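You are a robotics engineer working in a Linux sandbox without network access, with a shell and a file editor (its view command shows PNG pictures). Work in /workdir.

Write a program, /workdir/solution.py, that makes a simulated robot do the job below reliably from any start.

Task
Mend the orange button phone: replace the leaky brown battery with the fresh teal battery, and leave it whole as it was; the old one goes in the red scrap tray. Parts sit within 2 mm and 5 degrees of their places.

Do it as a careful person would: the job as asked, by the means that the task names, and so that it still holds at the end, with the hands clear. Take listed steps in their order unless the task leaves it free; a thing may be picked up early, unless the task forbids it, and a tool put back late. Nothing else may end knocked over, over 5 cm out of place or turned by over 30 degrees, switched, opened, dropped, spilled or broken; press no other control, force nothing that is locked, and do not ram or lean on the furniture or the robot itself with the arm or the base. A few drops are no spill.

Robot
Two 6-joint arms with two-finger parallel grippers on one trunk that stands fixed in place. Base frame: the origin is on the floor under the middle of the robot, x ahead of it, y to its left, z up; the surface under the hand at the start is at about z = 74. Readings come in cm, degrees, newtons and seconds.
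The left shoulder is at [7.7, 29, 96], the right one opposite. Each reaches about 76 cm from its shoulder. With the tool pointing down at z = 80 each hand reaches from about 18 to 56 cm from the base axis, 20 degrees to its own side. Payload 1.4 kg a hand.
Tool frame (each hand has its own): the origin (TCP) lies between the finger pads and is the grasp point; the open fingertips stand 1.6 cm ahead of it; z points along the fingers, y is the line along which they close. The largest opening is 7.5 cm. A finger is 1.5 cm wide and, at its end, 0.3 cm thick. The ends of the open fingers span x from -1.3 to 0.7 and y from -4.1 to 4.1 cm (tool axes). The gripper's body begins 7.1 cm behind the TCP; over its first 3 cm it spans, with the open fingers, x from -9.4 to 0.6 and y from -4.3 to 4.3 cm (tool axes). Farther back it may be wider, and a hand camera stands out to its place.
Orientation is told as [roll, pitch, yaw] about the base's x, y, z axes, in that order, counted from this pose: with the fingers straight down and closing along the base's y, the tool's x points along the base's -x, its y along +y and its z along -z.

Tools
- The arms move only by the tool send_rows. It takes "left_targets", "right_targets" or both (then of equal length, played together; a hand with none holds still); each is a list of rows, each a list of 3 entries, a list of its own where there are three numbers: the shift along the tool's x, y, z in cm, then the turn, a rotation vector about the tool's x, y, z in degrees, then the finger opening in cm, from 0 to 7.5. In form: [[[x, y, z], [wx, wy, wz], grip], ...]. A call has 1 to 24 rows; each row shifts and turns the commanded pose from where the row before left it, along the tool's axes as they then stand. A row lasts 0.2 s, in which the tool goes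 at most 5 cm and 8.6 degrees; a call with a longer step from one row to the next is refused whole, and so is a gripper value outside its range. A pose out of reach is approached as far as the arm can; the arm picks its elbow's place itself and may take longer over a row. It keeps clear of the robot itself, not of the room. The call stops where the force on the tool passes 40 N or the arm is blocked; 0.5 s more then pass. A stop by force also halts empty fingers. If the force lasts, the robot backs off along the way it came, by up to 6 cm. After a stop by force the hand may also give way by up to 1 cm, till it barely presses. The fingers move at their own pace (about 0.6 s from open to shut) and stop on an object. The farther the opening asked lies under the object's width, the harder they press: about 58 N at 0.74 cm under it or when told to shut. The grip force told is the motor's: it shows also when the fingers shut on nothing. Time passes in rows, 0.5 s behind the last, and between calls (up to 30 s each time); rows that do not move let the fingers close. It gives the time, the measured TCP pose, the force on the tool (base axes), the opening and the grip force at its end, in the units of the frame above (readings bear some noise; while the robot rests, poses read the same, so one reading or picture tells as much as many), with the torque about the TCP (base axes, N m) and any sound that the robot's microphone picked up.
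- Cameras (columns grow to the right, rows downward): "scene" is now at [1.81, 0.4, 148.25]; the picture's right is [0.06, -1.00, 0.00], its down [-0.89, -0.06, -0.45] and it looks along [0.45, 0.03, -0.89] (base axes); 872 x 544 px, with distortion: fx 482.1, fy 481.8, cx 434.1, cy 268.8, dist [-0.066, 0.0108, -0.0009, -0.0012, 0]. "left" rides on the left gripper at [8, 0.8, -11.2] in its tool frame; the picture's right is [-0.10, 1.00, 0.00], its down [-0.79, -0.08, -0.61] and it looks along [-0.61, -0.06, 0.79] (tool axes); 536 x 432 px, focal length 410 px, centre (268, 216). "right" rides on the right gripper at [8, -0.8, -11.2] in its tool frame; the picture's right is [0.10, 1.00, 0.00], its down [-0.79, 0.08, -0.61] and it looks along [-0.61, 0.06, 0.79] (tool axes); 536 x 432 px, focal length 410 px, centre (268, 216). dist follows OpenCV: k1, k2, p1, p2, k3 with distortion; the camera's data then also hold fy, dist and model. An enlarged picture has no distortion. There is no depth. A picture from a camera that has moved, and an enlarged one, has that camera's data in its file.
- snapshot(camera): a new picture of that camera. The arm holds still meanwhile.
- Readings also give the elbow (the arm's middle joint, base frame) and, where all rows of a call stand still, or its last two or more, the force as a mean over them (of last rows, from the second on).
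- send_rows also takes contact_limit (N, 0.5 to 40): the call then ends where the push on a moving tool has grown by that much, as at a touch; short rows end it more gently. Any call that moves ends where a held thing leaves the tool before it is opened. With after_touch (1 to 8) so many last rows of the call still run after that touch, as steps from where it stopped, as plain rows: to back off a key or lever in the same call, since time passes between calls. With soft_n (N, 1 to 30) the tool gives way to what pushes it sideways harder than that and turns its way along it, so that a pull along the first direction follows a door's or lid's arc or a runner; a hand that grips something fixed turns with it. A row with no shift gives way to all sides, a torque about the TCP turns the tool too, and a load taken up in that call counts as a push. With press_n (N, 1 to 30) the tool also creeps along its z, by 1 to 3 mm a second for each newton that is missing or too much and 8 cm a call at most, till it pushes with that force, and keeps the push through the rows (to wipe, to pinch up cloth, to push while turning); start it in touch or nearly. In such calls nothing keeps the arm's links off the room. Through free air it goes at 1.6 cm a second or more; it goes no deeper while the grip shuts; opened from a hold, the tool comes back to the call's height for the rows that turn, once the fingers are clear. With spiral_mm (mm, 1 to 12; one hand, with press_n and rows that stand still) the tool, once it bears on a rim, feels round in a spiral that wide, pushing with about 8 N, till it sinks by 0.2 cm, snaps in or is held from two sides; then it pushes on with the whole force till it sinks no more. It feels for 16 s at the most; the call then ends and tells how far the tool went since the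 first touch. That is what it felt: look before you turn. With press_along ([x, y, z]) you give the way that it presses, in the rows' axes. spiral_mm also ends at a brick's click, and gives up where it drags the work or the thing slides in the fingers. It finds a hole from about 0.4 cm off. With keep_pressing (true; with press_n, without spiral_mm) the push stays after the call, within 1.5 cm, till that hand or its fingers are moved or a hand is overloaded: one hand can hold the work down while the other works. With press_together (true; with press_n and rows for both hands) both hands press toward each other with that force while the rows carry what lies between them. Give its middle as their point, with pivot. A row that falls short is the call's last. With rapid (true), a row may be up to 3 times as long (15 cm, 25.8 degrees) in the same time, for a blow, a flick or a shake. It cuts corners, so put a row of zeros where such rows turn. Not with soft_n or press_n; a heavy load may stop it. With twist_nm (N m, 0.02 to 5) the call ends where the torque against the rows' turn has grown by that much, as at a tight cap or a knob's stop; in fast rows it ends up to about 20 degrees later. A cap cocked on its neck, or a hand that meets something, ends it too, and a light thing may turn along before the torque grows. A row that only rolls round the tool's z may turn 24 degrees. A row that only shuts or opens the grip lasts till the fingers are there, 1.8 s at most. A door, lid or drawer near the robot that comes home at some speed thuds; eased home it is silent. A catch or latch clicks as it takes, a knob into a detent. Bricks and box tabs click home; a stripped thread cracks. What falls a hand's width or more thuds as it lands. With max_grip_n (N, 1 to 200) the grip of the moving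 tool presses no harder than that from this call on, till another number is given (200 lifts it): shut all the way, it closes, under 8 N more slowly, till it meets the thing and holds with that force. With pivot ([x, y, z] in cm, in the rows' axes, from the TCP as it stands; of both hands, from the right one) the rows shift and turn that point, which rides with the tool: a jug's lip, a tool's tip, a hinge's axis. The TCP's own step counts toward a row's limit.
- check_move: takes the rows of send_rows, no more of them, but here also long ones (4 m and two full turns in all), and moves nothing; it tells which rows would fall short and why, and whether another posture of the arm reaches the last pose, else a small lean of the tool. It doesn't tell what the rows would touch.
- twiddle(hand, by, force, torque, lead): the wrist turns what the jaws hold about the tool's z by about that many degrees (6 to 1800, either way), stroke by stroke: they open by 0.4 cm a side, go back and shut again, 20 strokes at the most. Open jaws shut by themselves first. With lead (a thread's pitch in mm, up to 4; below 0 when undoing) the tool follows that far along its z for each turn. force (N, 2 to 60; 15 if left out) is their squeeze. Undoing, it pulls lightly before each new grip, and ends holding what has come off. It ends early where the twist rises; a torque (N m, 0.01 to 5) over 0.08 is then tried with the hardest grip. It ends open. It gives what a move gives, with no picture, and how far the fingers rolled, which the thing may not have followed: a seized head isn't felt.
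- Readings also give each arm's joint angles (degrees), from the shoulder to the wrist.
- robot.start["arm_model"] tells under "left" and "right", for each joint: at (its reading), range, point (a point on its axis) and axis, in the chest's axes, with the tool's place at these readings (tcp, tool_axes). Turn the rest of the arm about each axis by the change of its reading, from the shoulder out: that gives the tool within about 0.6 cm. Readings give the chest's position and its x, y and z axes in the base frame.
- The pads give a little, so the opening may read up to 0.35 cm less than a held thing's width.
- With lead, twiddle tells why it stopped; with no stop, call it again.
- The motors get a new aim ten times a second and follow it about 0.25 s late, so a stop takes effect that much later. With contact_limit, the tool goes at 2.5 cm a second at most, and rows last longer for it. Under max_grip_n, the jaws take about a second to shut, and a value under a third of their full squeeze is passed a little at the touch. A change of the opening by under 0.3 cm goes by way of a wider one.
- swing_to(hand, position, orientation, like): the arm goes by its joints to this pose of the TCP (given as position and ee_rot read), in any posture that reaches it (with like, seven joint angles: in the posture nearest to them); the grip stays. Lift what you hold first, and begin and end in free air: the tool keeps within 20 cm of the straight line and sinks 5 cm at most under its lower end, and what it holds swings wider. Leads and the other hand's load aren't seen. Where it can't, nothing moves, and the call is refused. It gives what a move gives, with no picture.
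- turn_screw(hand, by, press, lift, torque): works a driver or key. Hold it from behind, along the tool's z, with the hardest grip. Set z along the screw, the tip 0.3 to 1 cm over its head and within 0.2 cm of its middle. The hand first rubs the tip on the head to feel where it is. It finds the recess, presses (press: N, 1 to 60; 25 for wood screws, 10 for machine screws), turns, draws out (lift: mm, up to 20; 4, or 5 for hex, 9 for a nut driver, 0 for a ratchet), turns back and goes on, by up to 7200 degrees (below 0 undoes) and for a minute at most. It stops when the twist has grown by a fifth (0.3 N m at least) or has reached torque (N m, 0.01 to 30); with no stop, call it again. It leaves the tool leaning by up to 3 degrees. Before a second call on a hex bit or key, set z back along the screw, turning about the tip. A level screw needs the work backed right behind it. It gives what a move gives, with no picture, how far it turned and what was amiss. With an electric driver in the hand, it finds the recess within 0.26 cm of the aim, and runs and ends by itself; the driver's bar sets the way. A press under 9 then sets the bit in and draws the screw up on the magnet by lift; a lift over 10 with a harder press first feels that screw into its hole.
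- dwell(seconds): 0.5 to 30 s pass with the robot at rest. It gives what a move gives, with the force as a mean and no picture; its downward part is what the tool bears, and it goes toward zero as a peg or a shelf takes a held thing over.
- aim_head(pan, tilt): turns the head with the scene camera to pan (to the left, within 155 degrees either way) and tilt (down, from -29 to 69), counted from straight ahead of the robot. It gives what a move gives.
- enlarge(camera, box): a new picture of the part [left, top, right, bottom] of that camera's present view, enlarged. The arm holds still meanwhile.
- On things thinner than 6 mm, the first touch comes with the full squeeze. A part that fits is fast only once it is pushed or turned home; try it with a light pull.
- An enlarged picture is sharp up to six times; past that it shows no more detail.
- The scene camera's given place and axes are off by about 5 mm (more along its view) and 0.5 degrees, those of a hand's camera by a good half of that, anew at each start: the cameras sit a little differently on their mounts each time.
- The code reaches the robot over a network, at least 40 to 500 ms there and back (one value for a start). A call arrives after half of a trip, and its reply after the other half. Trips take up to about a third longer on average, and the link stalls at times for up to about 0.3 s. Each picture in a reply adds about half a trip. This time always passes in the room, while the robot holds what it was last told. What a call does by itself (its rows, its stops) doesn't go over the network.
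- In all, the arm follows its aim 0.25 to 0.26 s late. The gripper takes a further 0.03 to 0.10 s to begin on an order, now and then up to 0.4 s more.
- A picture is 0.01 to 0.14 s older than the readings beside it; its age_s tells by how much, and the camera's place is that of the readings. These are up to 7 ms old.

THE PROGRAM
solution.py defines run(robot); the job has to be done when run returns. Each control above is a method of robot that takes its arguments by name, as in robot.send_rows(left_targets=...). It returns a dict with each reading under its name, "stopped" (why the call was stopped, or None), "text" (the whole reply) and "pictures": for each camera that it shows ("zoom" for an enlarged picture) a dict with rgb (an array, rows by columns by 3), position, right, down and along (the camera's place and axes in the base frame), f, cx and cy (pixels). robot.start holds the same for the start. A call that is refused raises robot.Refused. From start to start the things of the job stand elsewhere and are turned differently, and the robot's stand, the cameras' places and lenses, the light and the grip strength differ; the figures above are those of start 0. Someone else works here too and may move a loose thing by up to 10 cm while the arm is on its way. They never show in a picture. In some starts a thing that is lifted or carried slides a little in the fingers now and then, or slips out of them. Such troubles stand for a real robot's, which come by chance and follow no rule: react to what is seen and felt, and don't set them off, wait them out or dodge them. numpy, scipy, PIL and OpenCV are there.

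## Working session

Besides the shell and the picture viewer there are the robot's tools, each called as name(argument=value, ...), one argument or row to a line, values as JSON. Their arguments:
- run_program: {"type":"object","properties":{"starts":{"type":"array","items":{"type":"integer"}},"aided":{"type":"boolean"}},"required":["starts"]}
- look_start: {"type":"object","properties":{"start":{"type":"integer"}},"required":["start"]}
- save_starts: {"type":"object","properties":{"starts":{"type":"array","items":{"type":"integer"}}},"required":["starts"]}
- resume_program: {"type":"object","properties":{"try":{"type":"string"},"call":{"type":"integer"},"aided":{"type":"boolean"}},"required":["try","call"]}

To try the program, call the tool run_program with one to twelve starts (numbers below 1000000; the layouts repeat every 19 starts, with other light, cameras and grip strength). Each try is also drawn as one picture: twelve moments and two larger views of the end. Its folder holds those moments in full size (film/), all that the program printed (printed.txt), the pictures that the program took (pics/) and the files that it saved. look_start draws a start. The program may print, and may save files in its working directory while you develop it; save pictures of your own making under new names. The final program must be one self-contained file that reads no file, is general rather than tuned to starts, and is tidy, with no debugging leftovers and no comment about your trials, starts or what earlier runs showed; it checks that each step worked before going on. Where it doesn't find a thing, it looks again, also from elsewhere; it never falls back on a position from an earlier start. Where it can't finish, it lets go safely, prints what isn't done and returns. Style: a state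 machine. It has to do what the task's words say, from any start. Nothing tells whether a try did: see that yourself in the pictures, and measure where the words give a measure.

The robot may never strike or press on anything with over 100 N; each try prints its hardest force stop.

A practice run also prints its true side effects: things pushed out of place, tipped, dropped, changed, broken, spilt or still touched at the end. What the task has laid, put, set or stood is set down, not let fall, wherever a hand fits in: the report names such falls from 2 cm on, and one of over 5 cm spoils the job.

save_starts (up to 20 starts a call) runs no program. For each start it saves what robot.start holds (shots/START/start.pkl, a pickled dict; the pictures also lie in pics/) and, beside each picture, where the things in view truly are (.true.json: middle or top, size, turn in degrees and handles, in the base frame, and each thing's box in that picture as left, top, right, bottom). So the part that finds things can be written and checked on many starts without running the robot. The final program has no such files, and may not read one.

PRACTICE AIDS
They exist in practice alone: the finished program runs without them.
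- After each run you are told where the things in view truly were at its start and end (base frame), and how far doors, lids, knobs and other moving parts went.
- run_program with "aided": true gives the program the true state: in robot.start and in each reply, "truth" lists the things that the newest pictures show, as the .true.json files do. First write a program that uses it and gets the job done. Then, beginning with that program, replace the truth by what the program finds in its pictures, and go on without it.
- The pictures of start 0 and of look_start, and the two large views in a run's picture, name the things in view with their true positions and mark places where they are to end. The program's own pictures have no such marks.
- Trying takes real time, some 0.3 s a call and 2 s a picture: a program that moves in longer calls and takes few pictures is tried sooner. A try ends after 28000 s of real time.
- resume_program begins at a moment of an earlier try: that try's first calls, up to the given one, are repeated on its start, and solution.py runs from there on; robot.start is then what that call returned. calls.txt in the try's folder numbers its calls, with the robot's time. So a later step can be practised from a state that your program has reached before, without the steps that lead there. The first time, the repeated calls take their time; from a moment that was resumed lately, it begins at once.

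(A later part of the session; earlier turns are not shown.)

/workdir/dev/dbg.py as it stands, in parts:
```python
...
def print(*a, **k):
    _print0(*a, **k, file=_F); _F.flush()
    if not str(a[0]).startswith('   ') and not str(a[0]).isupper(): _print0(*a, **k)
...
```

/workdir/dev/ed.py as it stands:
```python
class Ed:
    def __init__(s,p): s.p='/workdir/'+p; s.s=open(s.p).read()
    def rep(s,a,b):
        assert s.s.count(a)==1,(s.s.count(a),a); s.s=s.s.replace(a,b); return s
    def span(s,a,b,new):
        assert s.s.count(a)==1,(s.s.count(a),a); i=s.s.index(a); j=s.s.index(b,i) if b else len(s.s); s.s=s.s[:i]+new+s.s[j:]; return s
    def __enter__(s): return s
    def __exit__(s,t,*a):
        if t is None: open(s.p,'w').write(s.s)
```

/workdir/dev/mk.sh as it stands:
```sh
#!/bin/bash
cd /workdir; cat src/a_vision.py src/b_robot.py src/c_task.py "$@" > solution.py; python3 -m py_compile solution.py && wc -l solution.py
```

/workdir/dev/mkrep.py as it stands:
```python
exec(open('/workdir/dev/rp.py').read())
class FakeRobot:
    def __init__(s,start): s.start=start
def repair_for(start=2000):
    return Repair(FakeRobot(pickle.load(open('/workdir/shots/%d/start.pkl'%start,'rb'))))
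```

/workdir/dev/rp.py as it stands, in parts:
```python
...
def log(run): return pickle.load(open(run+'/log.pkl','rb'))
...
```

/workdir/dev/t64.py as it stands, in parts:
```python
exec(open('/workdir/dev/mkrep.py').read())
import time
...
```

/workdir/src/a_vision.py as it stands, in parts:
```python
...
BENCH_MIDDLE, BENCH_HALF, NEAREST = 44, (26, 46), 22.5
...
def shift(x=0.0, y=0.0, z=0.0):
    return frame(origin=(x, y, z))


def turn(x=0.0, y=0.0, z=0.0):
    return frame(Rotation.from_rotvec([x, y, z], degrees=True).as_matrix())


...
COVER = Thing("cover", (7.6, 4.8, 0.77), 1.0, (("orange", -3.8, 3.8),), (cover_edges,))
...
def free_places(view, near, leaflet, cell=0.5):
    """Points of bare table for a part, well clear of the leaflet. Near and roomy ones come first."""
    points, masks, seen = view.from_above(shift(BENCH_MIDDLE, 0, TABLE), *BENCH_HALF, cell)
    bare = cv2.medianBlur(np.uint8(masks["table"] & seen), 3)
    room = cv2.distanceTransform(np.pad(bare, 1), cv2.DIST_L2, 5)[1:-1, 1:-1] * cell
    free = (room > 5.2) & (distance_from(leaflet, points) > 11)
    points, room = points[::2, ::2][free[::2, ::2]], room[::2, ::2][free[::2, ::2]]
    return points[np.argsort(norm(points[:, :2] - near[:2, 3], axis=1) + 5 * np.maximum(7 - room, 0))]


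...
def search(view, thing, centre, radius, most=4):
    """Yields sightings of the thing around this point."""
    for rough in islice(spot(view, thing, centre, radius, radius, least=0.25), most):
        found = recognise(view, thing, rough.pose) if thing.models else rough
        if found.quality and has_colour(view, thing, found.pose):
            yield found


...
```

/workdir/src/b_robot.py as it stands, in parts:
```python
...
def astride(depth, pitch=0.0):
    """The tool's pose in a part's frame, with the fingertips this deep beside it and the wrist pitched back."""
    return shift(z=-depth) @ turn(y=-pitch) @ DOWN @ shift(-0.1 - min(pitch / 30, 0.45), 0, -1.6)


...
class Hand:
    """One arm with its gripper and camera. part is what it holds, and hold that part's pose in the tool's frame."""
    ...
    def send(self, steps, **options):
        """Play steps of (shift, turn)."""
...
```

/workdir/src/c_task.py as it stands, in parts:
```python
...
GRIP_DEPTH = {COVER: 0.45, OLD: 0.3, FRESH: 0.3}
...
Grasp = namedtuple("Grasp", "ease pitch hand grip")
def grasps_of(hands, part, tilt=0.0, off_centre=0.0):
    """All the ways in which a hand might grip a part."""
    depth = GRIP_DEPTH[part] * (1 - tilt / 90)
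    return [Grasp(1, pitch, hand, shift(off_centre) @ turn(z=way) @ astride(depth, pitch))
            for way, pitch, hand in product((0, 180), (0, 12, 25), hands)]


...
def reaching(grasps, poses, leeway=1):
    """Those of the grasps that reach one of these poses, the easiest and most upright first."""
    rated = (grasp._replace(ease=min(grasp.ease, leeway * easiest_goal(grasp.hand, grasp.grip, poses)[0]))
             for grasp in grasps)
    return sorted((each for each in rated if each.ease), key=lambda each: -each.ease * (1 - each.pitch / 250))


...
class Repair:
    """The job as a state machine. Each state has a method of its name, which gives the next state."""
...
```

View /workdir/runs/052_start182/film.png

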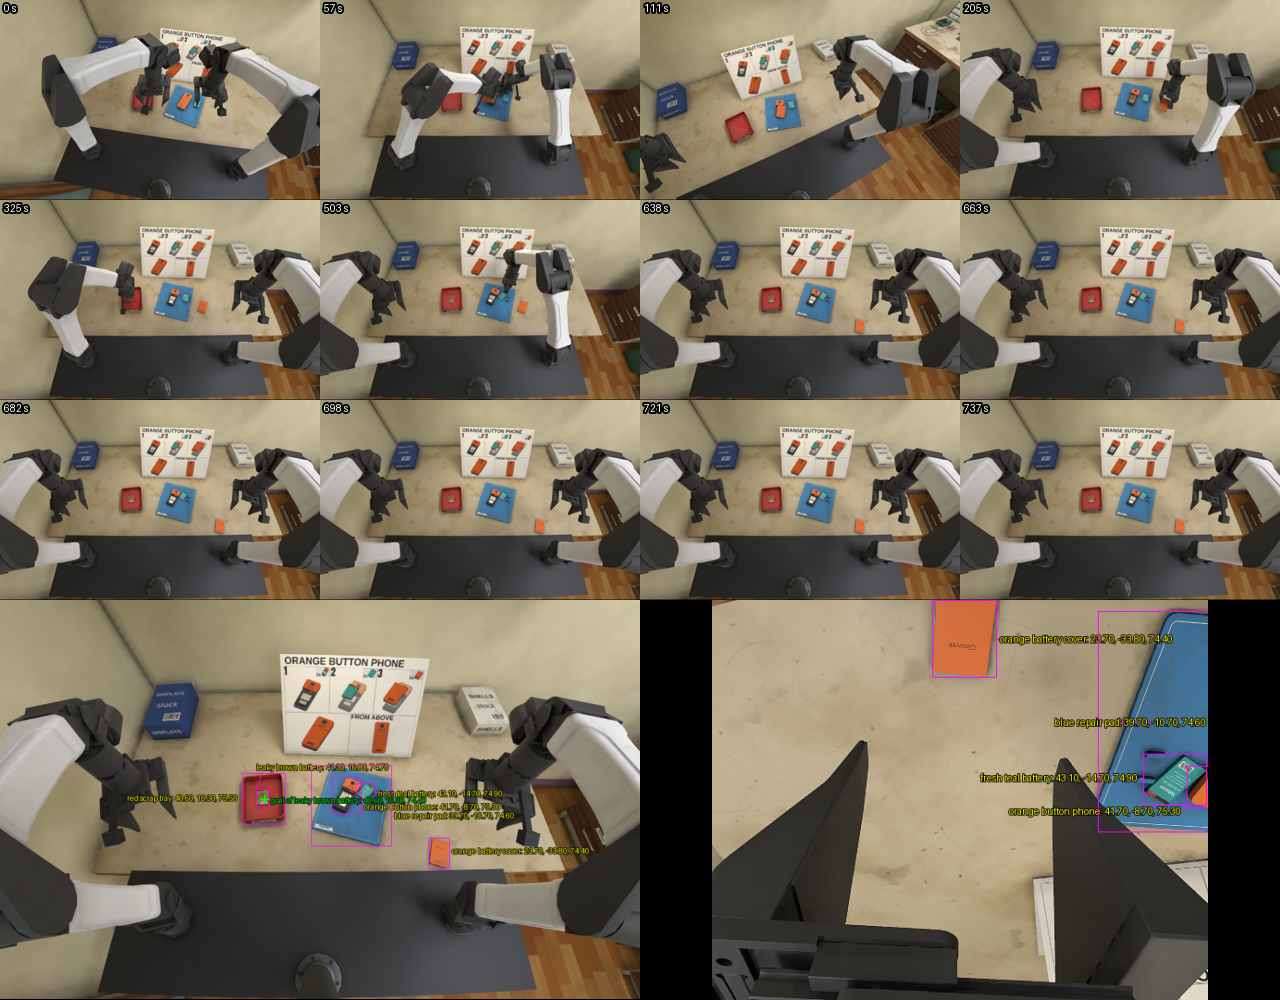

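```bash
cd /workdir && sed -E 's/by \[[^]]*\] //; s/  +/ /g' runs/052_start182/log.txt | cut -c1-170 | head -50
```

```text
 TRUE orange button phone [41.7, -8.7, 75.3] -28.0 0 [74.6, 76.1]
 TRUE fresh teal battery [43.1, -14.7, 74.9] -43.0 0 [74.6, 75.1]
 TRUE orange battery cover [23.7, -33.8, 97.1] -17.0 2 [96.6, 97.6]
 TRUE red scrap tray [40.6, 16.3, 75.5] 6.0 0 [74.0, 77.0]
 TRUE blue repair pad [39.7, -10.7, 74.6] -16.0 0 [74.0, 75.3]
PREPARE
 R t614 move<go<calibrate n1 -> [24.02, -34.12, 97.34] [0.2, -0.5, -20.1] F [1.2, -0.1, 1.2] w 7.45 ['heard: thud']
 TRUE orange battery cover [23.7, -33.8, 74.4] -17.0 0 [74.0, 74.7]
 R t616 jaws<calibrate<prepare n2 -> [24.02, -34.12, 97.34] [0.2, -0.5, -20.1] F [0.7, -0.8, 1.0] w 7.45 
 L t618 move<go<calibrate n1 -> [24.02, 33.97, 96.91] [-0.1, 0.0, 20.3] F [-0.7, -0.6, 0.0] w 7.49 
 L t619 jaws<calibrate<prepare n2 -> [24.02, 33.97, 96.91] [-0.1, 0.0, 20.3] F [-1.0, 0.1, -0.1] w 7.49 
 TRUE leaky brown battery [41.3, 16.8, 74.7] 3.0 0 [74.4, 74.9]
SURVEY
 #3 spot scrap tray [(0.76, array([41. , 16.75, 5. ]))]
 #3 leaflet [ 57.49 -10. 74. 0.52 30. -1.95]
 #4 spot closed phone [(0.77, array([ 62.5, -21. , -10. ])), (0.64, array([ 24.75, -33.5 , -20. ])), (0.61, array([ 64. , 0.25, -30. ])), (0.49, array([ 67.25, -22. , -10
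 #5 recognise closed phone q0.50 [ 25.21 -34.25 75.04 -2.19 -2.55 163.53] find<locate<find_phone
 #5 spot closed phone [(0.68, array([ 23.75, -33.25, -15. ])), (0.28, array([ 19., -32., -15.]))]
 #5 recognise closed phone q0.50 [ 25.2 -34.23 75.09 -2.52 -2.71 163.6 ] search<best_of<find
 #4 spot open phone [(0.79, array([ 41.25, -8.5 , -25. ]))]
 #6 recognise open phone q0.93 [ 41.51 -8.54 76. 0.18 -0.03 -28. ] find<locate<find_phone
FIND_PART
 #7 spot cover [(0.96, array([ 23.5, -33.5, -15. ])), (0.73, array([ 61.75, -21. , -5. ])), (0.6, array([ 66.5, -22. , -10. ])), (0.56, array([62.5, 2.5, 70. ]))]
 #8 recognise cover q1.00 [ 23.58 -33.9 74.6 0.36 -0.1 -16.88] find<locate<find_part
TAKE_PART
 trouble: no hand can take the cover to its place
RECOVER
SURVEY
 #9 spot scrap tray [(0.76, array([41. , 16.75, 5. ]))]
 #9 leaflet [57.49 -9.9 74. 0.52 30. -1.95]
 #10 spot closed phone [(0.77, array([ 62.5, -21. , -10. ])), (0.64, array([ 24.75, -33.5 , -20. ])), (0.61, array([ 64. , 0.25, -30. ])), (0.49, array([ 67.25, -22. , -1
 #11 recognise closed phone q0.50 [ 25.22 -34.26 75.02 -2.07 -2.36 163.52] find<locate<find_phone
 #11 spot closed phone [(0.68, array([ 24.75, -33.5 , -15. ])), (0.36, array([ 20. , -32.25, -15. ]))]
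 #11 recognise closed phone q0.50 [ 25.21 -34.24 75.06 -2.39 -2.54 163.58] search<best_of<find
 #10 spot open phone [(0.79, array([ 41.25, -8.5 , -25. ]))]
 #12 recognise open phone q0.95 [ 41.51 -8.54 75.99 0.18 -0.07 -28. ] find<locate<find_phone
FIND_PART
 #13 spot cover [(0.97, array([ 23.5, -33.5, -15. ])), (0.73, array([ 61.75, -21. , -5. ])), (0.6, array([ 66.5, -22. , -10. ])), (0.56, array([62.5, 2.5, 70. ]))]
 #14 recognise cover q1.00 [ 23.58 -33.9 74.59 0.36 -0.1 -16.88] find<locate<find_part
TAKE_PART
 trouble: no hand can take the cover to its place
RECOVER
SURVEY
 #15 spot scrap tray [(0.76, array([41. , 16.75, 5. ]))]
 #15 leaflet [57.42 -9.9 74. 0.65 30. -2.44]
 #16 spot closed phone [(0.77, array([ 62.5, -21. , -10. ])), (0.64, array([ 24.75, -33.5 , -20. ])), (0.61, array([ 64. , 0.25, -30. ])), (0.49, array([ 67.25, -22. , -1
 #17 recognise closed phone q0.49 [ 25.21 -34.24 75.07 -2.18 -2.55 163.55] find<locate<find_phone
 #17 spot closed phone [(0.68, array([ 24.75, -33.5 , -15. ])), (0.36, array([ 20. , -32.25, -15. ]))]
 #17 recognise closed phone q0.50 [ 25.2 -34.23 75.09 -2.42 -2.65 163.59] search<best_of<find
 #16 spot open phone [(0.78, array([ 41.25, -8.5 , -30. ]))]
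```

```bash
cd /workdir && cat > dev/t71.py <<'E'
exec(open('/workdir/dev/mkrep.py').read())
J=repair_for(2000)
for hd in (-60,-17,0,30,60):
    print('heading',hd)
    for x in (22,24,26,28,30):
        print(x,''.join('%3d'%(9*max([g.ease for g in reaching(grasps_of(J.hands,COVER),[shift(x,y,74.77)@turn(z=hd)])] or [-1/9])) for y in range(44,-45,-4)))
E
python3 dev/t71.py
cat > dev/t72.py <<'E'
import glob,re,numpy as np
xs=[]
for f in sorted(glob.glob('runs/0[2-5]*/log.txt')):
    if '052' in f: continue
    best={}
    for l in open(f):
        m=re.search(r'TRUE (orange battery cover|fresh teal battery|leaky brown battery|orange button phone|red scrap tray) \[(.*?)\]',l)
        if m:
            p=np.array(m.group(2).split(','),float)
            if p[2]<75.6 and p[0]<best.get(m.group(1),[99])[0]: best[m.group(1)]=p
    for k,p in best.items(): xs.append((p[0],p[1],k,f.split('/')[1]))
xs.sort(); print(len(xs)); [print(x) for x in xs[:15]]
E
python3 dev/t72.py
```

```text
heading -60
22   5  5  4  4  5  5  6  7  8  9  9  9  9  9  6  5  5  4  4  5  5  6  7
24   6  5  5  5  5  6  7  8  9  9  9  9  9  9  9  7  5  5  5  5  6  7  8
26   7  6  6  6  6  7  7  8  9  9  9  9  9  9  9  9  9  6  6  6  7  7  8
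28   8  7  7  7  7  7  8  9  9  9  9  9  9  9  9  9  8  7  7  7  7  8  9
30   8  8  7  7  8  8  9  9  9  9  9  9  9  9  9  9  8  7  7  8  8  9  9
heading -17
22  -1 -1 -1 -1 -1 -1 -1 -1 -1 -1 -1 -1 -1 -1 -1 -1 -1 -1 -1 -1 -1 -1 -1
24  -1 -1 -1 -1 -1 -1 -1 -1 -1 -1 -1 -1 -1 -1 -1 -1 -1 -1 -1 -1 -1 -1 -1
26   8  7  7  7  7  7  8  8  9  9  9  9  9  9  9  8  7  7  7  7  7  8  8
28   9  8  8  7  8  8  8  9  9  9  9  9  9  9  9  9  8  8  7  8  8  8  9
30   9  9  8  8  8  9  9  9  9  9  9  9  9  9  9  9  9  8  8  8  9  9  9
heading 0
22  -1 -1 -1 -1 -1 -1 -1 -1 -1 -1 -1 -1 -1 -1 -1 -1 -1 -1 -1 -1 -1 -1 -1
24  -1 -1 -1 -1 -1 -1 -1 -1 -1 -1 -1 -1 -1 -1 -1 -1 -1 -1 -1 -1 -1 -1 -1
26   8  7  7  7  7  7  7  8  9  9  9  9  9  9  9  8  7  7  7  7  7  7  8
28   9  8  8  8  8  8  8  9  9  9  9  9  9  9  9  9  8  8  8  8  8  8  9
30   9  9  9  8  8  9  9  9  9  9  9  9  9  9  9  9  9  9  8  8  9  9  9
heading 30
22  -1 -1 -1 -1 -1 -1 -1 -1 -1 -1 -1 -1 -1 -1 -1 -1 -1 -1 -1 -1 -1 -1 -1
24   8  7  6  6  6  6  6  7  8  9  9  9  9  9  9  8  7  6  6  6  6  6  7
26   8  8  7  7  6  7  7  8  8  9  9  9  9  9  9  8  8  7  7  6  7  7  8
28   9  8  8  7  7  7  8  8  9  9  9  9  9  9  9  9  8  8  7  7  7  8  8
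30   9  9  9  8  8  8  8  9  9  9  9  9  9  9  9  9  9  9  8  8  8  8  9
heading 60
22   7  6  5  5  4  4  5  5  6  9  9  9  9  9  8  7  6  5  5  4  4  5  5
24   8  7  6  5  5  5  5  7  9  9  9  9  9  9  9  8  7  6  5  5  5  5  6
26   8  7  7  6  6  6  9  9  9  9  9  9  9  9  9  8  7  7  6  6  6  6  7
28   9  8  7  7  7  7  8  9  9  9  9  9  9  9  9  9  8  7  7  7  7  7  8
30   9  9  8  8  7  7  8  9  9  9  9  9  9  9  9  9  9  8  8  7  7  8  8
605
(np.float64(23.6), np.float64(0.6), 'orange battery cover', '040_start126')
(np.float64(23.7), np.float64(0.7), 'orange battery cover', '039_start126')
(np.float64(23.7), np.float64(26.4), 'red scrap tray', '030_start51')
(np.float64(23.7), np.float64(26.4), 'red scrap tray', '031_start51')
(np.float64(23.7), np.float64(26.4), 'red scrap tray', '033_start51')
(np.float64(23.7), np.float64(26.4), 'red scrap tray', '034_start108')
(np.float64(23.7), np.float64(26.4), 'red scrap tray', '035_start108')
(np.float64(23.7), np.float64(26.4), 'red scrap tray', '040_start127')
(np.float64(23.7), np.float64(26.4), 'red scrap tray', '042_start146')
(np.float64(23.7), np.float64(26.4), 'red scrap tray', '050_start165')
(np.float64(23.7), np.float64(26.4), 'red scrap tray', '051_start184')
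(np.float64(23.8), np.float64(-8.3), 'orange battery cover', '034_start104')
(np.float64(24.1), np.float64(0.7), 'orange battery cover', '041_start131')
(np.float64(24.4), np.float64(-10.2), 'orange battery cover', '051_start180')
(np.float64(24.5), np.float64(2.2), 'orange battery cover', '042_start149')
```

```bash
cd /workdir && cat > dev/t73.py <<'E'
import glob,re,numpy as np
out=[];rest=[]
for f in sorted(glob.glob('runs/0[3-5]*/log.txt')):
    if '052' in f: continue
    last={}; st=None; held=False
    for l in open(f):
        if re.match(r'^[A-Z_]+$',l.strip()): st=l.strip()
        m=re.search(r'TRUE (orange battery cover|fresh teal battery|leaky brown battery|orange button phone|red scrap tray) \[(.*?)\] (\S+)',l)
        if m:
            p=np.r_[np.array(m.group(2).split(','),float),float(m.group(3))]; k=m.group(1)
            if k in last and st in('TAKE_PART','SURVEY','FIND_PART','LIFT_COVER','PREPARE','SCRAP_OLD','SEAT_FRESH') and abs(p[2]-last[k][2])<0.7 and p[2]<75.7 and np.hypot(*(p-last[k])[:2])>2.5: out.append((f.split('/')[1],k[:14],st,last[k],p,np.hypot(*(p-last[k])[:2])))
            if k in last and st=='PUT_ASIDE' and 'cover' in k and p[2]<74.5 and last[k][2]>=74.5: rest.append(p)
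            last[k]=p
np.set_printoptions(precision=1,suppress=True)
print(len(out))
for o in sorted(out,key=lambda o:o[4][0])[:22]: print(*o[:5],round(o[5],1))
print('dist',np.percentile([o[5] for o in out],[0,25,50,75,100]))
r=np.array(rest); print(len(r),np.percentile(r[:,0],[0,5,25,50,75,95,100]))
E
python3 dev/t73.py
```

```text
17
041_start136 orange battery TAKE_PART [33.7  2.9 74.4 15. ] [25.8  5.3 74.4 19. ] 8.3
041_start133 leaky brown ba SURVEY [ 31.5  11.3  74.3 -12. ] [ 27.7   7.4  74.3 -12. ] 5.4
034_start105 orange battery TAKE_PART [31.2 -6.1 74.4 39. ] [27.9 -8.2 74.4 39. ] 3.9
040_start116 orange battery TAKE_PART [ 33.1  11.2  74.4 -24. ] [ 28.4  17.1  74.4 -24. ] 7.5
038_start117 orange battery TAKE_PART [34.5  3.8 74.4 15. ] [29.8  5.9 74.4 15. ] 5.1
038_start121 leaky brown ba TAKE_PART [ 36.9  29.9  74.3 -13. ] [ 33.5  30.3  74.3 -13. ] 3.4
048_start2055 leaky brown ba SURVEY [ 40.8 -33.2  74.3  18. ] [ 39.3 -36.6  74.3  17. ] 3.7
038_start124 fresh teal bat TAKE_PART [ 36.8 -24.5  74.9   4. ] [ 41.3 -26.8  74.9   4. ] 5.1
048_start140 orange battery TAKE_PART [40.9 11.8 74.4 20. ] [41.5 20.9 74.4 19. ] 9.1
048_start2055 leaky brown ba TAKE_PART [ 43.1 -28.2  74.3  17. ] [ 41.7 -31.2  74.3  18. ] 3.3
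035_start108 fresh teal bat SURVEY [42.7 -3.6 75.3  1. ] [43.1 -0.7 75.4  0. ] 2.9
030_start51 fresh teal bat TAKE_PART [ 43.2 -12.8  74.3  14. ] [ 43.4 -18.5  74.3  14. ] 5.7
038_start125 leaky brown ba TAKE_PART [40.2  6.8 74.3 21. ] [44.7  4.7 74.3 21. ] 5.0
030_start53 orange battery TAKE_PART [ 37.7   7.4  74.4 -52. ] [ 46.    6.5  74.4 -50. ] 8.3
038_start125 leaky brown ba TAKE_PART [45.2  4.4 74.3 21. ] [47.9  3.2 74.3 21. ] 3.0
034_start104 orange battery TAKE_PART [42.  16.1 74.4 35. ] [48.8 18.8 74.4 35. ] 7.3
038_start123 orange battery TAKE_PART [42.  15.9 74.4 35. ] [50.2 20.2 74.4 36. ] 9.3
dist [2.9 3.7 5.1 7.5 9.3]
165 [23.7 24.7 30.2 36.1 40.9 44.5 50.4]
```

```bash
cd /workdir && cat > dev/t71.py <<'E'
exec(open('/workdir/dev/mkrep.py').read())
J=repair_for(2000)
for pitch in (-12,-22):
  for hd in (-30,0,30):
    print('pitch',pitch,'heading',hd)
    G=[Grasp(1,pitch,h,turn(z=w)@astride(.45,pitch)) for w in (0,180) for h in J.hands]
    for x in (18,20,22,24,26):
        print(x,''.join('%3d'%(9*max([g.ease for g in reaching(G,[shift(x,y,74.77)@turn(z=hd)])] or [-1/9])) for y in range(44,-45,-4)))
E
python3 dev/t71.py
```

```text
pitch -12 heading -30
18   6  5  5  5  5  6  7  9  9  9  9  9  9  9  6  6  5  5  5  5  6  7  8
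20   6  6  6  6  6  7  7  9  9  9  9  9  9  8  7  6  6  6  6  6  7  7  8
22   7  7  6  7  7  7  8  9  9  9  9  9  9  9  8  7  7  6  7  7  7  8  9
24   8  7  7  7  8  8  9  9  9  9  9  9  9  9  9  8  7  7  7  8  8  9  9
26   9  8  8  8  8  9  9  9  9  9  9  9  9  9  9  9  8  8  8  8  9  9  9
pitch -12 heading 0
18   7  6  6  5  5  6  6  7  9  9  9  9  9  9  9  7  6  6  5  5  6  6  7
20   8  7  6  6  6  6  7  8  9  9  9  9  9  9  9  8  7  6  6  6  6  7  8
22   8  8  7  7  7  7  8  8  9  9  9  9  9  9  9  8  8  7  7  7  7  8  8
24   9  8  8  8  8  8  8  9  9  9  9  9  9  9  9  9  8  8  8  8  8  8  9
26   9  9  9  9  9  9  9  9  9  9  9  9  9  9  9  9  9  9  9  9  9  9  9
pitch -12 heading 30
18   8  7  6  5  5  5  5  6  6  9  9  9  9  9  9  9  7  6  5  5  5  5  6
20   8  7  7  6  6  6  6  6  7  8  9  9  9  9  9  9  7  7  6  6  6  6  6
22   9  8  7  7  7  6  7  7  8  9  9  9  9  9  9  9  8  7  7  7  6  7  7
24   9  9  8  8  7  7  7  8  9  9  9  9  9  9  9  9  9  8  8  7  7  7  8
26   9  9  9  8  8  8  8  9  9  9  9  9  9  9  9  9  9  9  8  8  8  8  9
pitch -22 heading -30
18  -1 -1 -1 -1 -1 -1 -1 -1 -1 -1 -1 -1 -1 -1 -1 -1 -1 -1 -1 -1 -1 -1 -1
20   7  7  7  7  7  8  9  9  9  9  9  9  9  9  8  7  7  7  7  7  8  9  9
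22   8  8  8  8  8  9  9  9  9  9  9  9  9  9  9  8  8  8  8  8  9  9  9
24   9  9  9  9  9  9  9  9  9  9  9  9  9  9  9  9  9  9  9  9  9  9  9
26   9  9  9  9  9  9  9  9  9  9  9  9  9  9  9  9  9  9  9  9  9  9  9
pitch -22 heading 0
18   8  8  7  7  7  7  8  8  9  9  9  9  9  9  9  8  8  7  7  7  7  8  8
20   9  8  8  8  8  8  8  9  9  9  9  9  9  9  9  9  8  8  8  8  8  8  9
22   9  9  9  8  8  9  9  9  9  9  9  9  9  9  9  9  9  9  8  8  9  9  9
24   9  9  9  9  9  9  9  9  9  9  9  9  9  9  9  9  9  9  9  9  9  9  9
26   9  9  9  9  9  9  9  9  9  9  9  9  9  9  9  9  9  9  9  9  9  9  9
pitch -22 heading 30
18  -1 -1 -1 -1 -1 -1 -1 -1 -1 -1 -1 -1 -1 -1 -1 -1 -1 -1 -1 -1 -1 -1 -1
20   9  9  8  7  7  7  7  7  8  9  9  9  9  9  9  9  9  8  7  7  7  7  7
22   9  9  9  8  8  8  8  8  9  9  9  9  9  9  9  9  9  9  8  8  8  8  8
24   9  9  9  9  9  9  9  9  9  9  9  9  9  9  9  9  9  9  9  9  9  9  9
26   9  9  9  9  9  9  9  9  9  9  9  9  9  9  9  9  9  9  9  9  9  9  9
```

```bash
cd /workdir && python3 - <<'E'
import sys; sys.path.insert(0,'dev')
from ed import Ed
with Ed('src/c_task.py') as e:
    e.rep('''    """All the ways in which a hand might grip a part."""
    depth = GRIP_DEPTH[part] * (1 - tilt / 90)
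    return [Grasp(1, pitch, hand, shift(off_centre) @ turn(z=way) @ astride(depth, pitch))
            for way, pitch, hand in product((0, 180), (0, 12, 25), hands)]
''','''    """All the ways in which a hand might grip a part. Leaning forward is a last resort, close to the robot's stand."""
    depth = GRIP_DEPTH[part] * (1 - tilt / 90)
    return [Grasp(1 if pitch >= 0 else 0.25, pitch, hand, shift(off_centre) @ turn(z=way) @ astride(depth, pitch))
            for way, pitch, hand in product((0, 180), (0, 12, 25, -12), hands)]
''')
with Ed('src/a_vision.py') as e:
    e.rep('''    """Points of bare table for a part, well clear of the leaflet. Near and roomy ones come first."""''',
          '''    """Points of bare table for a part, well clear of the leaflet. Near, roomy and easily seen ones come first."""''')
    e.rep('''    return points[np.argsort(norm(points[:, :2] - near[:2, 3], axis=1) + 5 * np.maximum(7 - room, 0))]
''','''    cramped = 5 * np.maximum(7 - room, 0) + 1.5 * np.maximum(NEAREST + 9 - points[:, 0], 0)
    return points[np.argsort(norm(points[:, :2] - near[:2, 3], axis=1) + cramped)]
''')
E
cat > dev/sab2.py <<'E'

# ======== practice: cover let fall askew on the phone; parts taken leaning forward ========
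_carry0 = Hand.carry; _FELL = Counter(); _J = []; _RNG = []
_init0 = Repair.__init__
def _init(self, robot):
    _init0(self, robot); _J[:] = [self]; _RNG[:] = [np.random.default_rng(int(abs(sum(robot.start['left_position']) * 1e2 + robot.start['pictures']['scene']['f'] * 1e3)))]
    _FELL['lean'] = _RNG[0].random() < .5; print('  LEAN', _FELL['lean'])
Repair.__init__ = _init
_g0 = grasps_of
def grasps_of(*a):
    return [g._replace(ease=1 if g.pitch < 0 else 0.2) for g in _g0(*a)] if _FELL['lean'] else _g0(*a)
def _carry(self, goal, height):
    rng = _RNG[0]; key = (self.part.name, _sys._getframe(2).f_code.co_name)
    _FELL[key] += 1
    if key != ('cover', 'carry_to_phone') or _FELL[key] > 2: return _carry0(self, goal, height)
    _carry0(self, goal @ shift(rng.uniform(-.5, 1), rng.uniform(-1.3, 1.3)) @ turn(z=rng.uniform(-5, 5)), height)
    print('  FALL', self.part.name); self.link.robot.send_rows(**{self.name + '_targets': [[[0, 0, 0], [0, 0, 0], self.part.size[1] + 0.6]] * 3})
    self.asked_opening = 2.1; self.send(np.zeros((2, 6)))
Hand.carry = _carry
E
dev/mk.sh dev/dbg.py dev/sab2.py
```

```text
1486 solution.py
```

run_program(
  starts=[186,187,188,189,190,191,192,193,194,195,196,197],
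  aided=true,
)

```text
start 186: the program ran to its end; ended at 956 s after 653 calls; force stops 0; side effects: none; picture: runs/053_start186/film.png
truly, at the start (base frame, cm): orange button phone middle [40.7, -4.9, 75.3], turned -104.0 degrees; fresh teal battery middle [39.6, -15.9, 75.6], turned -103.0 degrees; orange battery cover middle [39.0, -4.5, 75.7], turned -104.0 degrees; scrap top [28.8, 18.3, 74.4], turned -67.0 degrees; red scrap tray middle [28.8, 18.3, 75.5], turned -67.0 degrees; blue repair pad middle [38.1, -9.1, 74.6], turned -103.0 degrees; battery leaflet middle [65.6, -21.7, 87.3], turned -88.0 degrees
truly, at the end (base frame, cm): orange button phone middle [42.4, -3.4, 75.3], turned -178.0 degrees; orange battery cover middle [42.3, -1.6, 75.7], turned -177.0 degrees; leaky brown battery middle [29.9, 18.0, 74.7], turned -45.0 degrees; scrap top [28.8, 18.3, 74.4], turned -67.0 degrees; red scrap tray middle [28.8, 18.3, 75.5], turned -67.0 degrees; blue repair pad middle [38.2, -9.1, 74.6], turned -103.0 degrees; battery leaflet middle [65.6, -21.7, 87.3], turned -88.0 degrees
  trouble: the cover left the fingers
  trouble: the phone slides along with the cover
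  trouble: the cover left the fingers
  trouble: the cover left the fingers
  trouble: the right hand does not see the open phone
  trouble: the right hand does not see the open phone
  trouble: the right hand does not see the open phone
  trouble: the right hand does not see the open phone
  trouble: the right hand does not see the open phone
  trouble: the right hand does not see the open phone
  trouble: the right hand does not see the open phone
  trouble: the right hand does not see the open phone
  trouble: the right hand does not see the open phone
Not done: the cover is not in its place
pictures 270

start 187: the program ran to its end; ended at 689 s after 404 calls; force stops 0; side effects: none; picture: runs/053_start187/film.png
truly, at the start (base frame, cm): orange button phone middle [38.1, -6.4, 75.3], turned -121.0 degrees; fresh teal battery middle [42.1, -16.7, 75.6], turned -107.0 degrees; orange battery cover middle [36.6, -5.5, 75.7], turned -121.0 degrees; scrap top [45.4, 14.2, 74.4], turned -58.0 degrees; red scrap tray middle [45.4, 14.2, 75.5], turned -58.0 degrees; blue repair pad middle [41.0, -9.9, 74.6], turned -107.0 degrees
truly, at the end (base frame, cm): orange button phone middle [38.3, -5.1, 75.3], turned -125.0 degrees; orange battery cover middle [36.8, -4.1, 75.7], turned -125.0 degrees; leaky brown battery middle [45.6, 14.3, 74.7], turned -91.0 degrees; scrap top [45.4, 14.2, 74.4], turned -58.0 degrees; blue repair pad middle [41.0, -9.9, 74.6], turned -107.0 degrees; red scrap tray middle [45.4, 14.2, 75.5], turned -58.0 degrees
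  trouble: the cover left the fingers
  trouble: the cover left the fingers
The phone has its fresh battery and is closed; the old battery is in the scrap tray.
pictures 169

start 188: the program ran to its end; ended at 571 s after 416 calls; force stops 0; side effects: none; picture: runs/053_start188/film.png
truly, at the start (base frame, cm): orange button phone middle [37.3, -4.2, 75.3], turned -113.0 degrees; fresh teal battery middle [39.4, -13.2, 75.6], turned -122.0 degrees; orange battery cover middle [35.6, -3.5, 75.7], turned -113.0 degrees; scrap top [35.1, 17.3, 74.4], turned -87.0 degrees; red scrap tray middle [35.1, 17.3, 75.5], turned -87.0 degrees; blue repair pad middle [40.2, -6.3, 74.6], turned -122.0 degrees; battery leaflet middle [68.5, -5.6, 87.3], turned -85.0 degrees
truly, at the end (base frame, cm): orange button phone middle [37.3, -3.4, 75.3], turned -115.0 degrees; orange battery cover middle [35.6, -2.7, 75.7], turned -115.0 degrees; leaky brown battery middle [35.3, 16.9, 74.7], turned -90.0 degrees; scrap top [35.1, 17.3, 74.4], turned -87.0 degrees; red scrap tray middle [35.1, 17.3, 75.5], turned -87.0 degrees; blue repair pad middle [40.2, -6.3, 74.6], turned -122.0 degrees
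  trouble: the old battery left the fingers
  trouble: the cover left the fingers
  trouble: the cover left the fingers
The phone has its fresh battery and is closed; the old battery is in the scrap tray.
pictures 168

start 189: the program ran to its end; ended at 482 s after 316 calls; force stops 0; side effects: none; picture: runs/053_start189/film.png
truly, at the start (base frame, cm): orange button phone middle [41.6, -17.7, 75.3], turned -97.0 degrees; fresh teal battery middle [41.4, -25.3, 75.6], turned -107.0 degrees; orange battery cover middle [39.8, -17.5, 75.7], turned -97.0 degrees; scrap top [35.8, 16.0, 74.4], turned -72.0 degrees; red scrap tray middle [35.8, 16.0, 75.5], turned -72.0 degrees; blue repair pad middle [40.4, -18.5, 74.6], turned -107.0 degrees; battery leaflet middle [68.1, -9.5, 87.3], turned -94.0 degrees
truly, at the end (base frame, cm): orange button phone middle [41.7, -19.2, 75.3], turned -98.0 degrees; orange battery cover middle [39.9, -18.9, 75.7], turned -98.0 degrees; leaky brown battery middle [35.9, 17.4, 74.7], turned -41.0 degrees; scrap top [35.8, 16.0, 74.4], turned -72.0 degrees; red scrap tray middle [35.8, 16.0, 75.5], turned -72.0 degrees; blue repair pad middle [40.4, -18.6, 74.6], turned -107.0 degrees
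  trouble: the fresh battery left the fingers
  trouble: something is in the fingers' way at the fresh battery
  trouble: the cover left the fingers
The phone has its fresh battery and is closed; the old battery is in the scrap tray.
pictures 129

start 190: the program ran to its end; ended at 599 s after 391 calls; force stops 0; side effects: none; picture: runs/053_start190/film.png
truly, at the start (base frame, cm): orange button phone middle [37.4, -5.7, 75.3], turned -124.0 degrees; fresh teal battery middle [38.5, -13.6, 75.6], turned -122.0 degrees; orange battery cover middle [35.9, -4.7, 75.7], turned -124.0 degrees; scrap top [33.9, 23.1, 74.4], turned -90.0 degrees; blue repair pad middle [39.2, -6.7, 74.6], turned -122.0 degrees; red scrap tray middle [33.9, 23.1, 75.5], turned -90.0 degrees; battery leaflet middle [71.4, -16.7, 87.3], turned -77.0 degrees
truly, at the end (base frame, cm): orange button phone middle [36.6, -6.1, 75.3], turned -126.0 degrees; fresh teal battery middle [35.4, -5.2, 75.6], turned -126.0 degrees; orange battery cover middle [35.1, -5.1, 75.7], turned -126.0 degrees; leaky brown battery middle [34.5, 23.7, 74.7], turned -91.0 degrees; scrap top [33.9, 23.1, 74.4], turned -91.0 degrees; red scrap tray middle [33.9, 23.1, 75.5], turned -91.0 degrees; blue repair pad middle [39.1, -6.7, 74.6], turned -122.0 degrees
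  trouble: the cover left the fingers
  trouble: the cover left the fingers
The phone has its fresh battery and is closed; the old battery is in the scrap tray.
pictures 161

start 191: the program ran to its end; ended at 503 s after 360 calls; force stops 0; side effects: none; picture: runs/053_start191/film.png
truly, at the start (base frame, cm): orange button phone middle [37.1, -4.2, 75.3], turned -127.0 degrees; fresh teal battery middle [37.8, -16.9, 75.6], turned -115.0 degrees; orange battery cover middle [35.7, -3.2, 75.7], turned -127.0 degrees; scrap top [27.7, 19.2, 74.4], turned -91.0 degrees; red scrap tray middle [27.7, 19.2, 75.5], turned -91.0 degrees; blue repair pad middle [37.7, -10.0, 74.6], turned -115.0 degrees; battery leaflet middle [69.7, -0.2, 87.3], turned -95.0 degrees
truly, at the end (base frame, cm): orange button phone middle [36.5, -4.5, 75.3], turned -129.0 degrees; orange battery cover middle [35.1, -3.3, 75.7], turned -129.0 degrees; leaky brown battery middle [27.1, 18.5, 74.7], turned -139.0 degrees; scrap top [27.7, 19.2, 74.4], turned -91.0 degrees; red scrap tray middle [27.7, 19.2, 75.5], turned -91.0 degrees; blue repair pad middle [37.7, -10.0, 74.6], turned -115.0 degrees
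  trouble: the cover left the fingers
  trouble: the cover left the fingers
The phone has its fresh battery and is closed; the old battery is in the scrap tray.
pictures 146

start 192: the program ran to its end; ended at 502 s after 364 calls; force stops 0; side effects: none; picture: runs/053_start192/film.png
truly, at the start (base frame, cm): orange button phone middle [42.8, -2.8, 75.3], turned -113.0 degrees; fresh teal battery middle [46.6, -13.8, 75.6], turned -98.0 degrees; orange battery cover middle [41.2, -2.1, 75.7], turned -113.0 degrees; scrap top [56.4, 14.7, 74.4], turned -77.0 degrees; blue repair pad middle [44.5, -7.2, 74.6], turned -98.0 degrees; red scrap tray middle [56.4, 14.7, 75.5], turned -77.0 degrees
truly, at the end (base frame, cm): orange button phone middle [42.1, -3.4, 75.3], turned -113.0 degrees; orange battery cover middle [40.4, -2.7, 75.7], turned -113.0 degrees; leaky brown battery middle [55.3, 15.5, 74.7], turned -92.0 degrees; scrap top [56.4, 14.7, 74.4], turned -77.0 degrees; blue repair pad middle [44.5, -7.2, 74.6], turned -98.0 degrees; red scrap tray middle [56.4, 14.7, 75.5], turned -77.0 degrees
  trouble: the cover left the fingers
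  trouble: the cover left the fingers
The phone has its fresh battery and is closed; the old battery is in the scrap tray.
pictures 148

start 193: the program ran to its end; ended at 632 s after 402 calls; force stops 0; side effects: none; picture: runs/053_start193/film.png
truly, at the start (base frame, cm): orange button phone middle [38.1, -11.9, 75.3], turned -75.0 degrees; fresh teal battery middle [39.3, -17.6, 75.6], turned -72.0 degrees; orange battery cover middle [36.4, -12.4, 75.7], turned -75.0 degrees; scrap top [37.7, 18.1, 74.4], turned -111.0 degrees; blue repair pad middle [34.5, -12.6, 74.6], turned -72.0 degrees; red scrap tray middle [37.7, 18.1, 75.5], turned -111.0 degrees; battery leaflet middle [63.7, -12.1, 87.3], turned -87.0 degrees
truly, at the end (base frame, cm): orange button phone middle [38.2, -13.6, 75.3], turned -75.0 degrees; orange battery cover middle [36.5, -14.1, 75.7], turned -75.0 degrees; leaky brown battery middle [37.4, 16.9, 74.7], turned -38.0 degrees; scrap top [37.7, 18.1, 74.4], turned -112.0 degrees; red scrap tray middle [37.7, 18.1, 75.5], turned -112.0 degrees; blue repair pad middle [34.5, -12.6, 74.6], turned -72.0 degrees
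  trouble: the cover left the fingers
  trouble: the cover left the fingers
The phone has its fresh battery and is closed; the old battery is in the scrap tray.
pictures 170

start 194: the program crashed; ended at 218 s after 171 calls; force stops 0; side effects: none; picture: runs/053_start194/film.png
truly, at the start (base frame, cm): orange button phone middle [38.1, -7.1, 75.3], turned -136.0 degrees; fresh teal battery middle [38.9, -19.4, 75.6], turned -118.0 degrees; orange battery cover middle [36.8, -5.9, 75.7], turned -136.0 degrees; blue repair pad middle [39.1, -12.5, 74.6], turned -118.0 degrees; red scrap tray middle [45.0, 19.9, 75.5], turned -127.0 degrees; battery leaflet middle [69.5, -14.0, 87.3], turned -92.0 degrees
truly, at the end (base frame, cm): orange button phone middle [37.8, -7.0, 75.3], turned -136.0 degrees; fresh teal battery middle [36.8, -5.9, 75.6], turned -136.0 degrees; orange battery cover middle [55.0, 3.9, 74.4], turned -133.0 degrees; leaky brown battery middle [46.5, 21.8, 74.7], turned -86.0 degrees; scrap top [45.1, 20.5, 74.4], turned -126.0 degrees; red scrap tray middle [45.1, 20.5, 75.5], turned -126.0 degrees; blue repair pad middle [39.1, -12.5, 74.6], turned -118.0 degrees; battery leaflet middle [69.5, -14.0, 87.3], turned -92.0 degrees
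pictures 67
Traceback (most recent call last):
  File "solution.py", line 1466, in run
    try: _run0(robot)
         ~~~~~^^^^^^^
  File "solution.py", line 1391, in run
    state = repair.step(state)
  File "solution.py", line 1056, in step
    return getattr(self, state.name.lower())()
           ~~~~~~~~~~~~~~~~~~~~~~~~~~~~~~~~~^^
  File "solution.py", line 1275, in take_part
    hand.clasp(part, hand.straddle(part, part, pose, grip), SQUEEZE[part])
                     ~~~~~~~~~~~~~^^^^^^^^^^^^^^^^^^^^^^^^
  File "solution.py", line 831, in straddle
    pose = self.align(thing, pose, shift(z=1.1) @ grip, (0.35, 0.17, 0.3))
  File "solution.py", line 820, in align
    pose = still(thing, pose, self.track(thing, pose))
                              ~~~~~~~~~~^^^^^^^^^^^^^
  File "solution.py", line 804, in track
    return last if self.other.part else self.seek(thing, last, view)
                                        ~~~~~~~~~^^^^^^^^^^^^^^^^^^^
  File "solution.py", line 793, in seek
    found = best_of(chain([near], search(view, thing, guess[:3, 3], 14)))
  File "solution.py", line 367, in best_of
    for sighting in sightings:
                    ^^^^^^^^^
  File "solution.py", line 475, in search
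    found = recognise(view, thing, rough.pose) if thing.models else rough
            ~~~~~~~~~^^^^^^^^^^^^^^^^^^^^^^^^^
  File "solution.py", line 1444, in recognise
    s = _rec0(view, thing, rough); _note('recognise', view, thing, rough, s); return s
  File "solution.py", line 462, in recognise
    return max((improve(view, thing, way) for way in ways), key=partial(likeness, view, thing))
  File "solution.py", line 454, in likeness
    return sighting.quality + (0.2 * trace(view, RIBS, sighting.pose, 6)[3].mean() if thing is COVER else 0)
                                     ~~~~~^^^^^^^^^^^^^^^^^^^^^^^^^^^^^^
  File "solution.py", line 316, in trace
    pixels = view.project(place(pose, edges[:, :3]))
                          ~~~~~^^^^^^^^^^^^^^^^^^^^
  File "solution.py", line 61, in place
    return np.asarray(points) @ pose[:3, :3].T + pose[:3, 3]
                                ~~~~^^^^^^^^
TypeError: 'NoneType' object is not subscriptable

start 195: the program ran to its end; ended at 550 s after 393 calls; force stops 0; side effects: none; picture: runs/053_start195/film.png
truly, at the start (base frame, cm): orange button phone middle [42.8, -4.7, 75.3], turned -71.0 degrees; fresh teal battery middle [47.5, -12.9, 75.6], turned -59.0 degrees; orange battery cover middle [41.1, -5.3, 75.7], turned -71.0 degrees; scrap top [48.6, 25.4, 74.4], turned -63.0 degrees; blue repair pad middle [41.7, -9.1, 74.6], turned -59.0 degrees; red scrap tray middle [48.6, 25.4, 75.5], turned -63.0 degrees; battery leaflet middle [74.7, 4.0, 87.3], turned -92.0 degrees
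truly, at the end (base frame, cm): orange button phone middle [42.6, -5.4, 75.3], turned -66.0 degrees; fresh teal battery middle [41.3, -6.1, 75.6], turned -66.0 degrees; orange battery cover middle [41.0, -6.2, 75.7], turned -66.0 degrees; leaky brown battery middle [50.2, 25.9, 74.7], turned -91.0 degrees; scrap top [48.6, 25.4, 74.4], turned -63.0 degrees; red scrap tray middle [48.6, 25.4, 75.5], turned -63.0 degrees; blue repair pad middle [41.8, -9.1, 74.6], turned -59.0 degrees
  trouble: the cover left the fingers
  trouble: the cover left the fingers
The phone has its fresh battery and is closed; the old battery is in the scrap tray.
pictures 158

start 196: the program ran to its end; ended at 581 s after 396 calls; force stops 0; side effects: none; picture: runs/053_start196/film.png
truly, at the start (base frame, cm): orange button phone middle [41.1, -11.3, 75.3], turned -71.0 degrees; fresh teal battery middle [49.3, -21.3, 75.6], turned -81.0 degrees; orange battery cover middle [39.4, -11.9, 75.7], turned -71.0 degrees; scrap top [33.2, 10.1, 74.4], turned -92.0 degrees; red scrap tray middle [33.2, 10.1, 75.5], turned -92.0 degrees; blue repair pad middle [45.4, -15.6, 74.6], turned -81.0 degrees; battery leaflet middle [73.1, -18.0, 87.3], turned -96.0 degrees
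truly, at the end (base frame, cm): orange button phone middle [40.3, -11.6, 75.3], turned -72.0 degrees; fresh teal battery middle [38.9, -12.1, 75.6], turned -72.0 degrees; orange battery cover middle [38.6, -12.1, 75.7], turned -72.0 degrees; leaky brown battery middle [32.5, 9.4, 74.7], turned -142.0 degrees; scrap top [33.2, 10.1, 74.4], turned -92.0 degrees; red scrap tray middle [33.2, 10.1, 75.5], turned -92.0 degrees; blue repair pad middle [45.4, -15.6, 74.6], turned -81.0 degrees
  trouble: the cover left the fingers
  trouble: the cover left the fingers
The phone has its fresh battery and is closed; the old battery is in the scrap tray.
pictures 161

start 197: the program ran to its end; ended at 440 s after 345 calls; force stops 0; side effects: none; picture: runs/053_start197/film.png
truly, at the start (base frame, cm): orange button phone middle [50.0, -6.2, 75.3], turned -100.0 degrees; fresh teal battery middle [45.8, -14.0, 75.6], turned -113.0 degrees; orange battery cover middle [48.2, -5.9, 75.7], turned -100.0 degrees; scrap top [58.2, 16.9, 74.4], turned -97.0 degrees; blue repair pad middle [45.5, -7.1, 74.6], turned -113.0 degrees; red scrap tray middle [58.2, 16.9, 75.5], turned -97.0 degrees
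truly, at the end (base frame, cm): orange button phone middle [49.8, -6.2, 75.3], turned -97.0 degrees; fresh teal battery middle [48.2, -6.1, 75.6], turned -97.0 degrees; orange battery cover middle [48.0, -6.0, 75.7], turned -97.0 degrees; leaky brown battery middle [60.0, 17.6, 74.7], turned -93.0 degrees; scrap top [58.2, 16.9, 74.4], turned -97.0 degrees; blue repair pad middle [45.5, -7.1, 74.6], turned -113.0 degrees; red scrap tray middle [58.2, 16.9, 75.5], turned -97.0 degrees
  trouble: the cover left the fingers
  trouble: the cover left the fingers
  trouble: the cover left the fingers
The phone has its fresh battery and is closed; the old battery is in the scrap tray.
pictures 143
```

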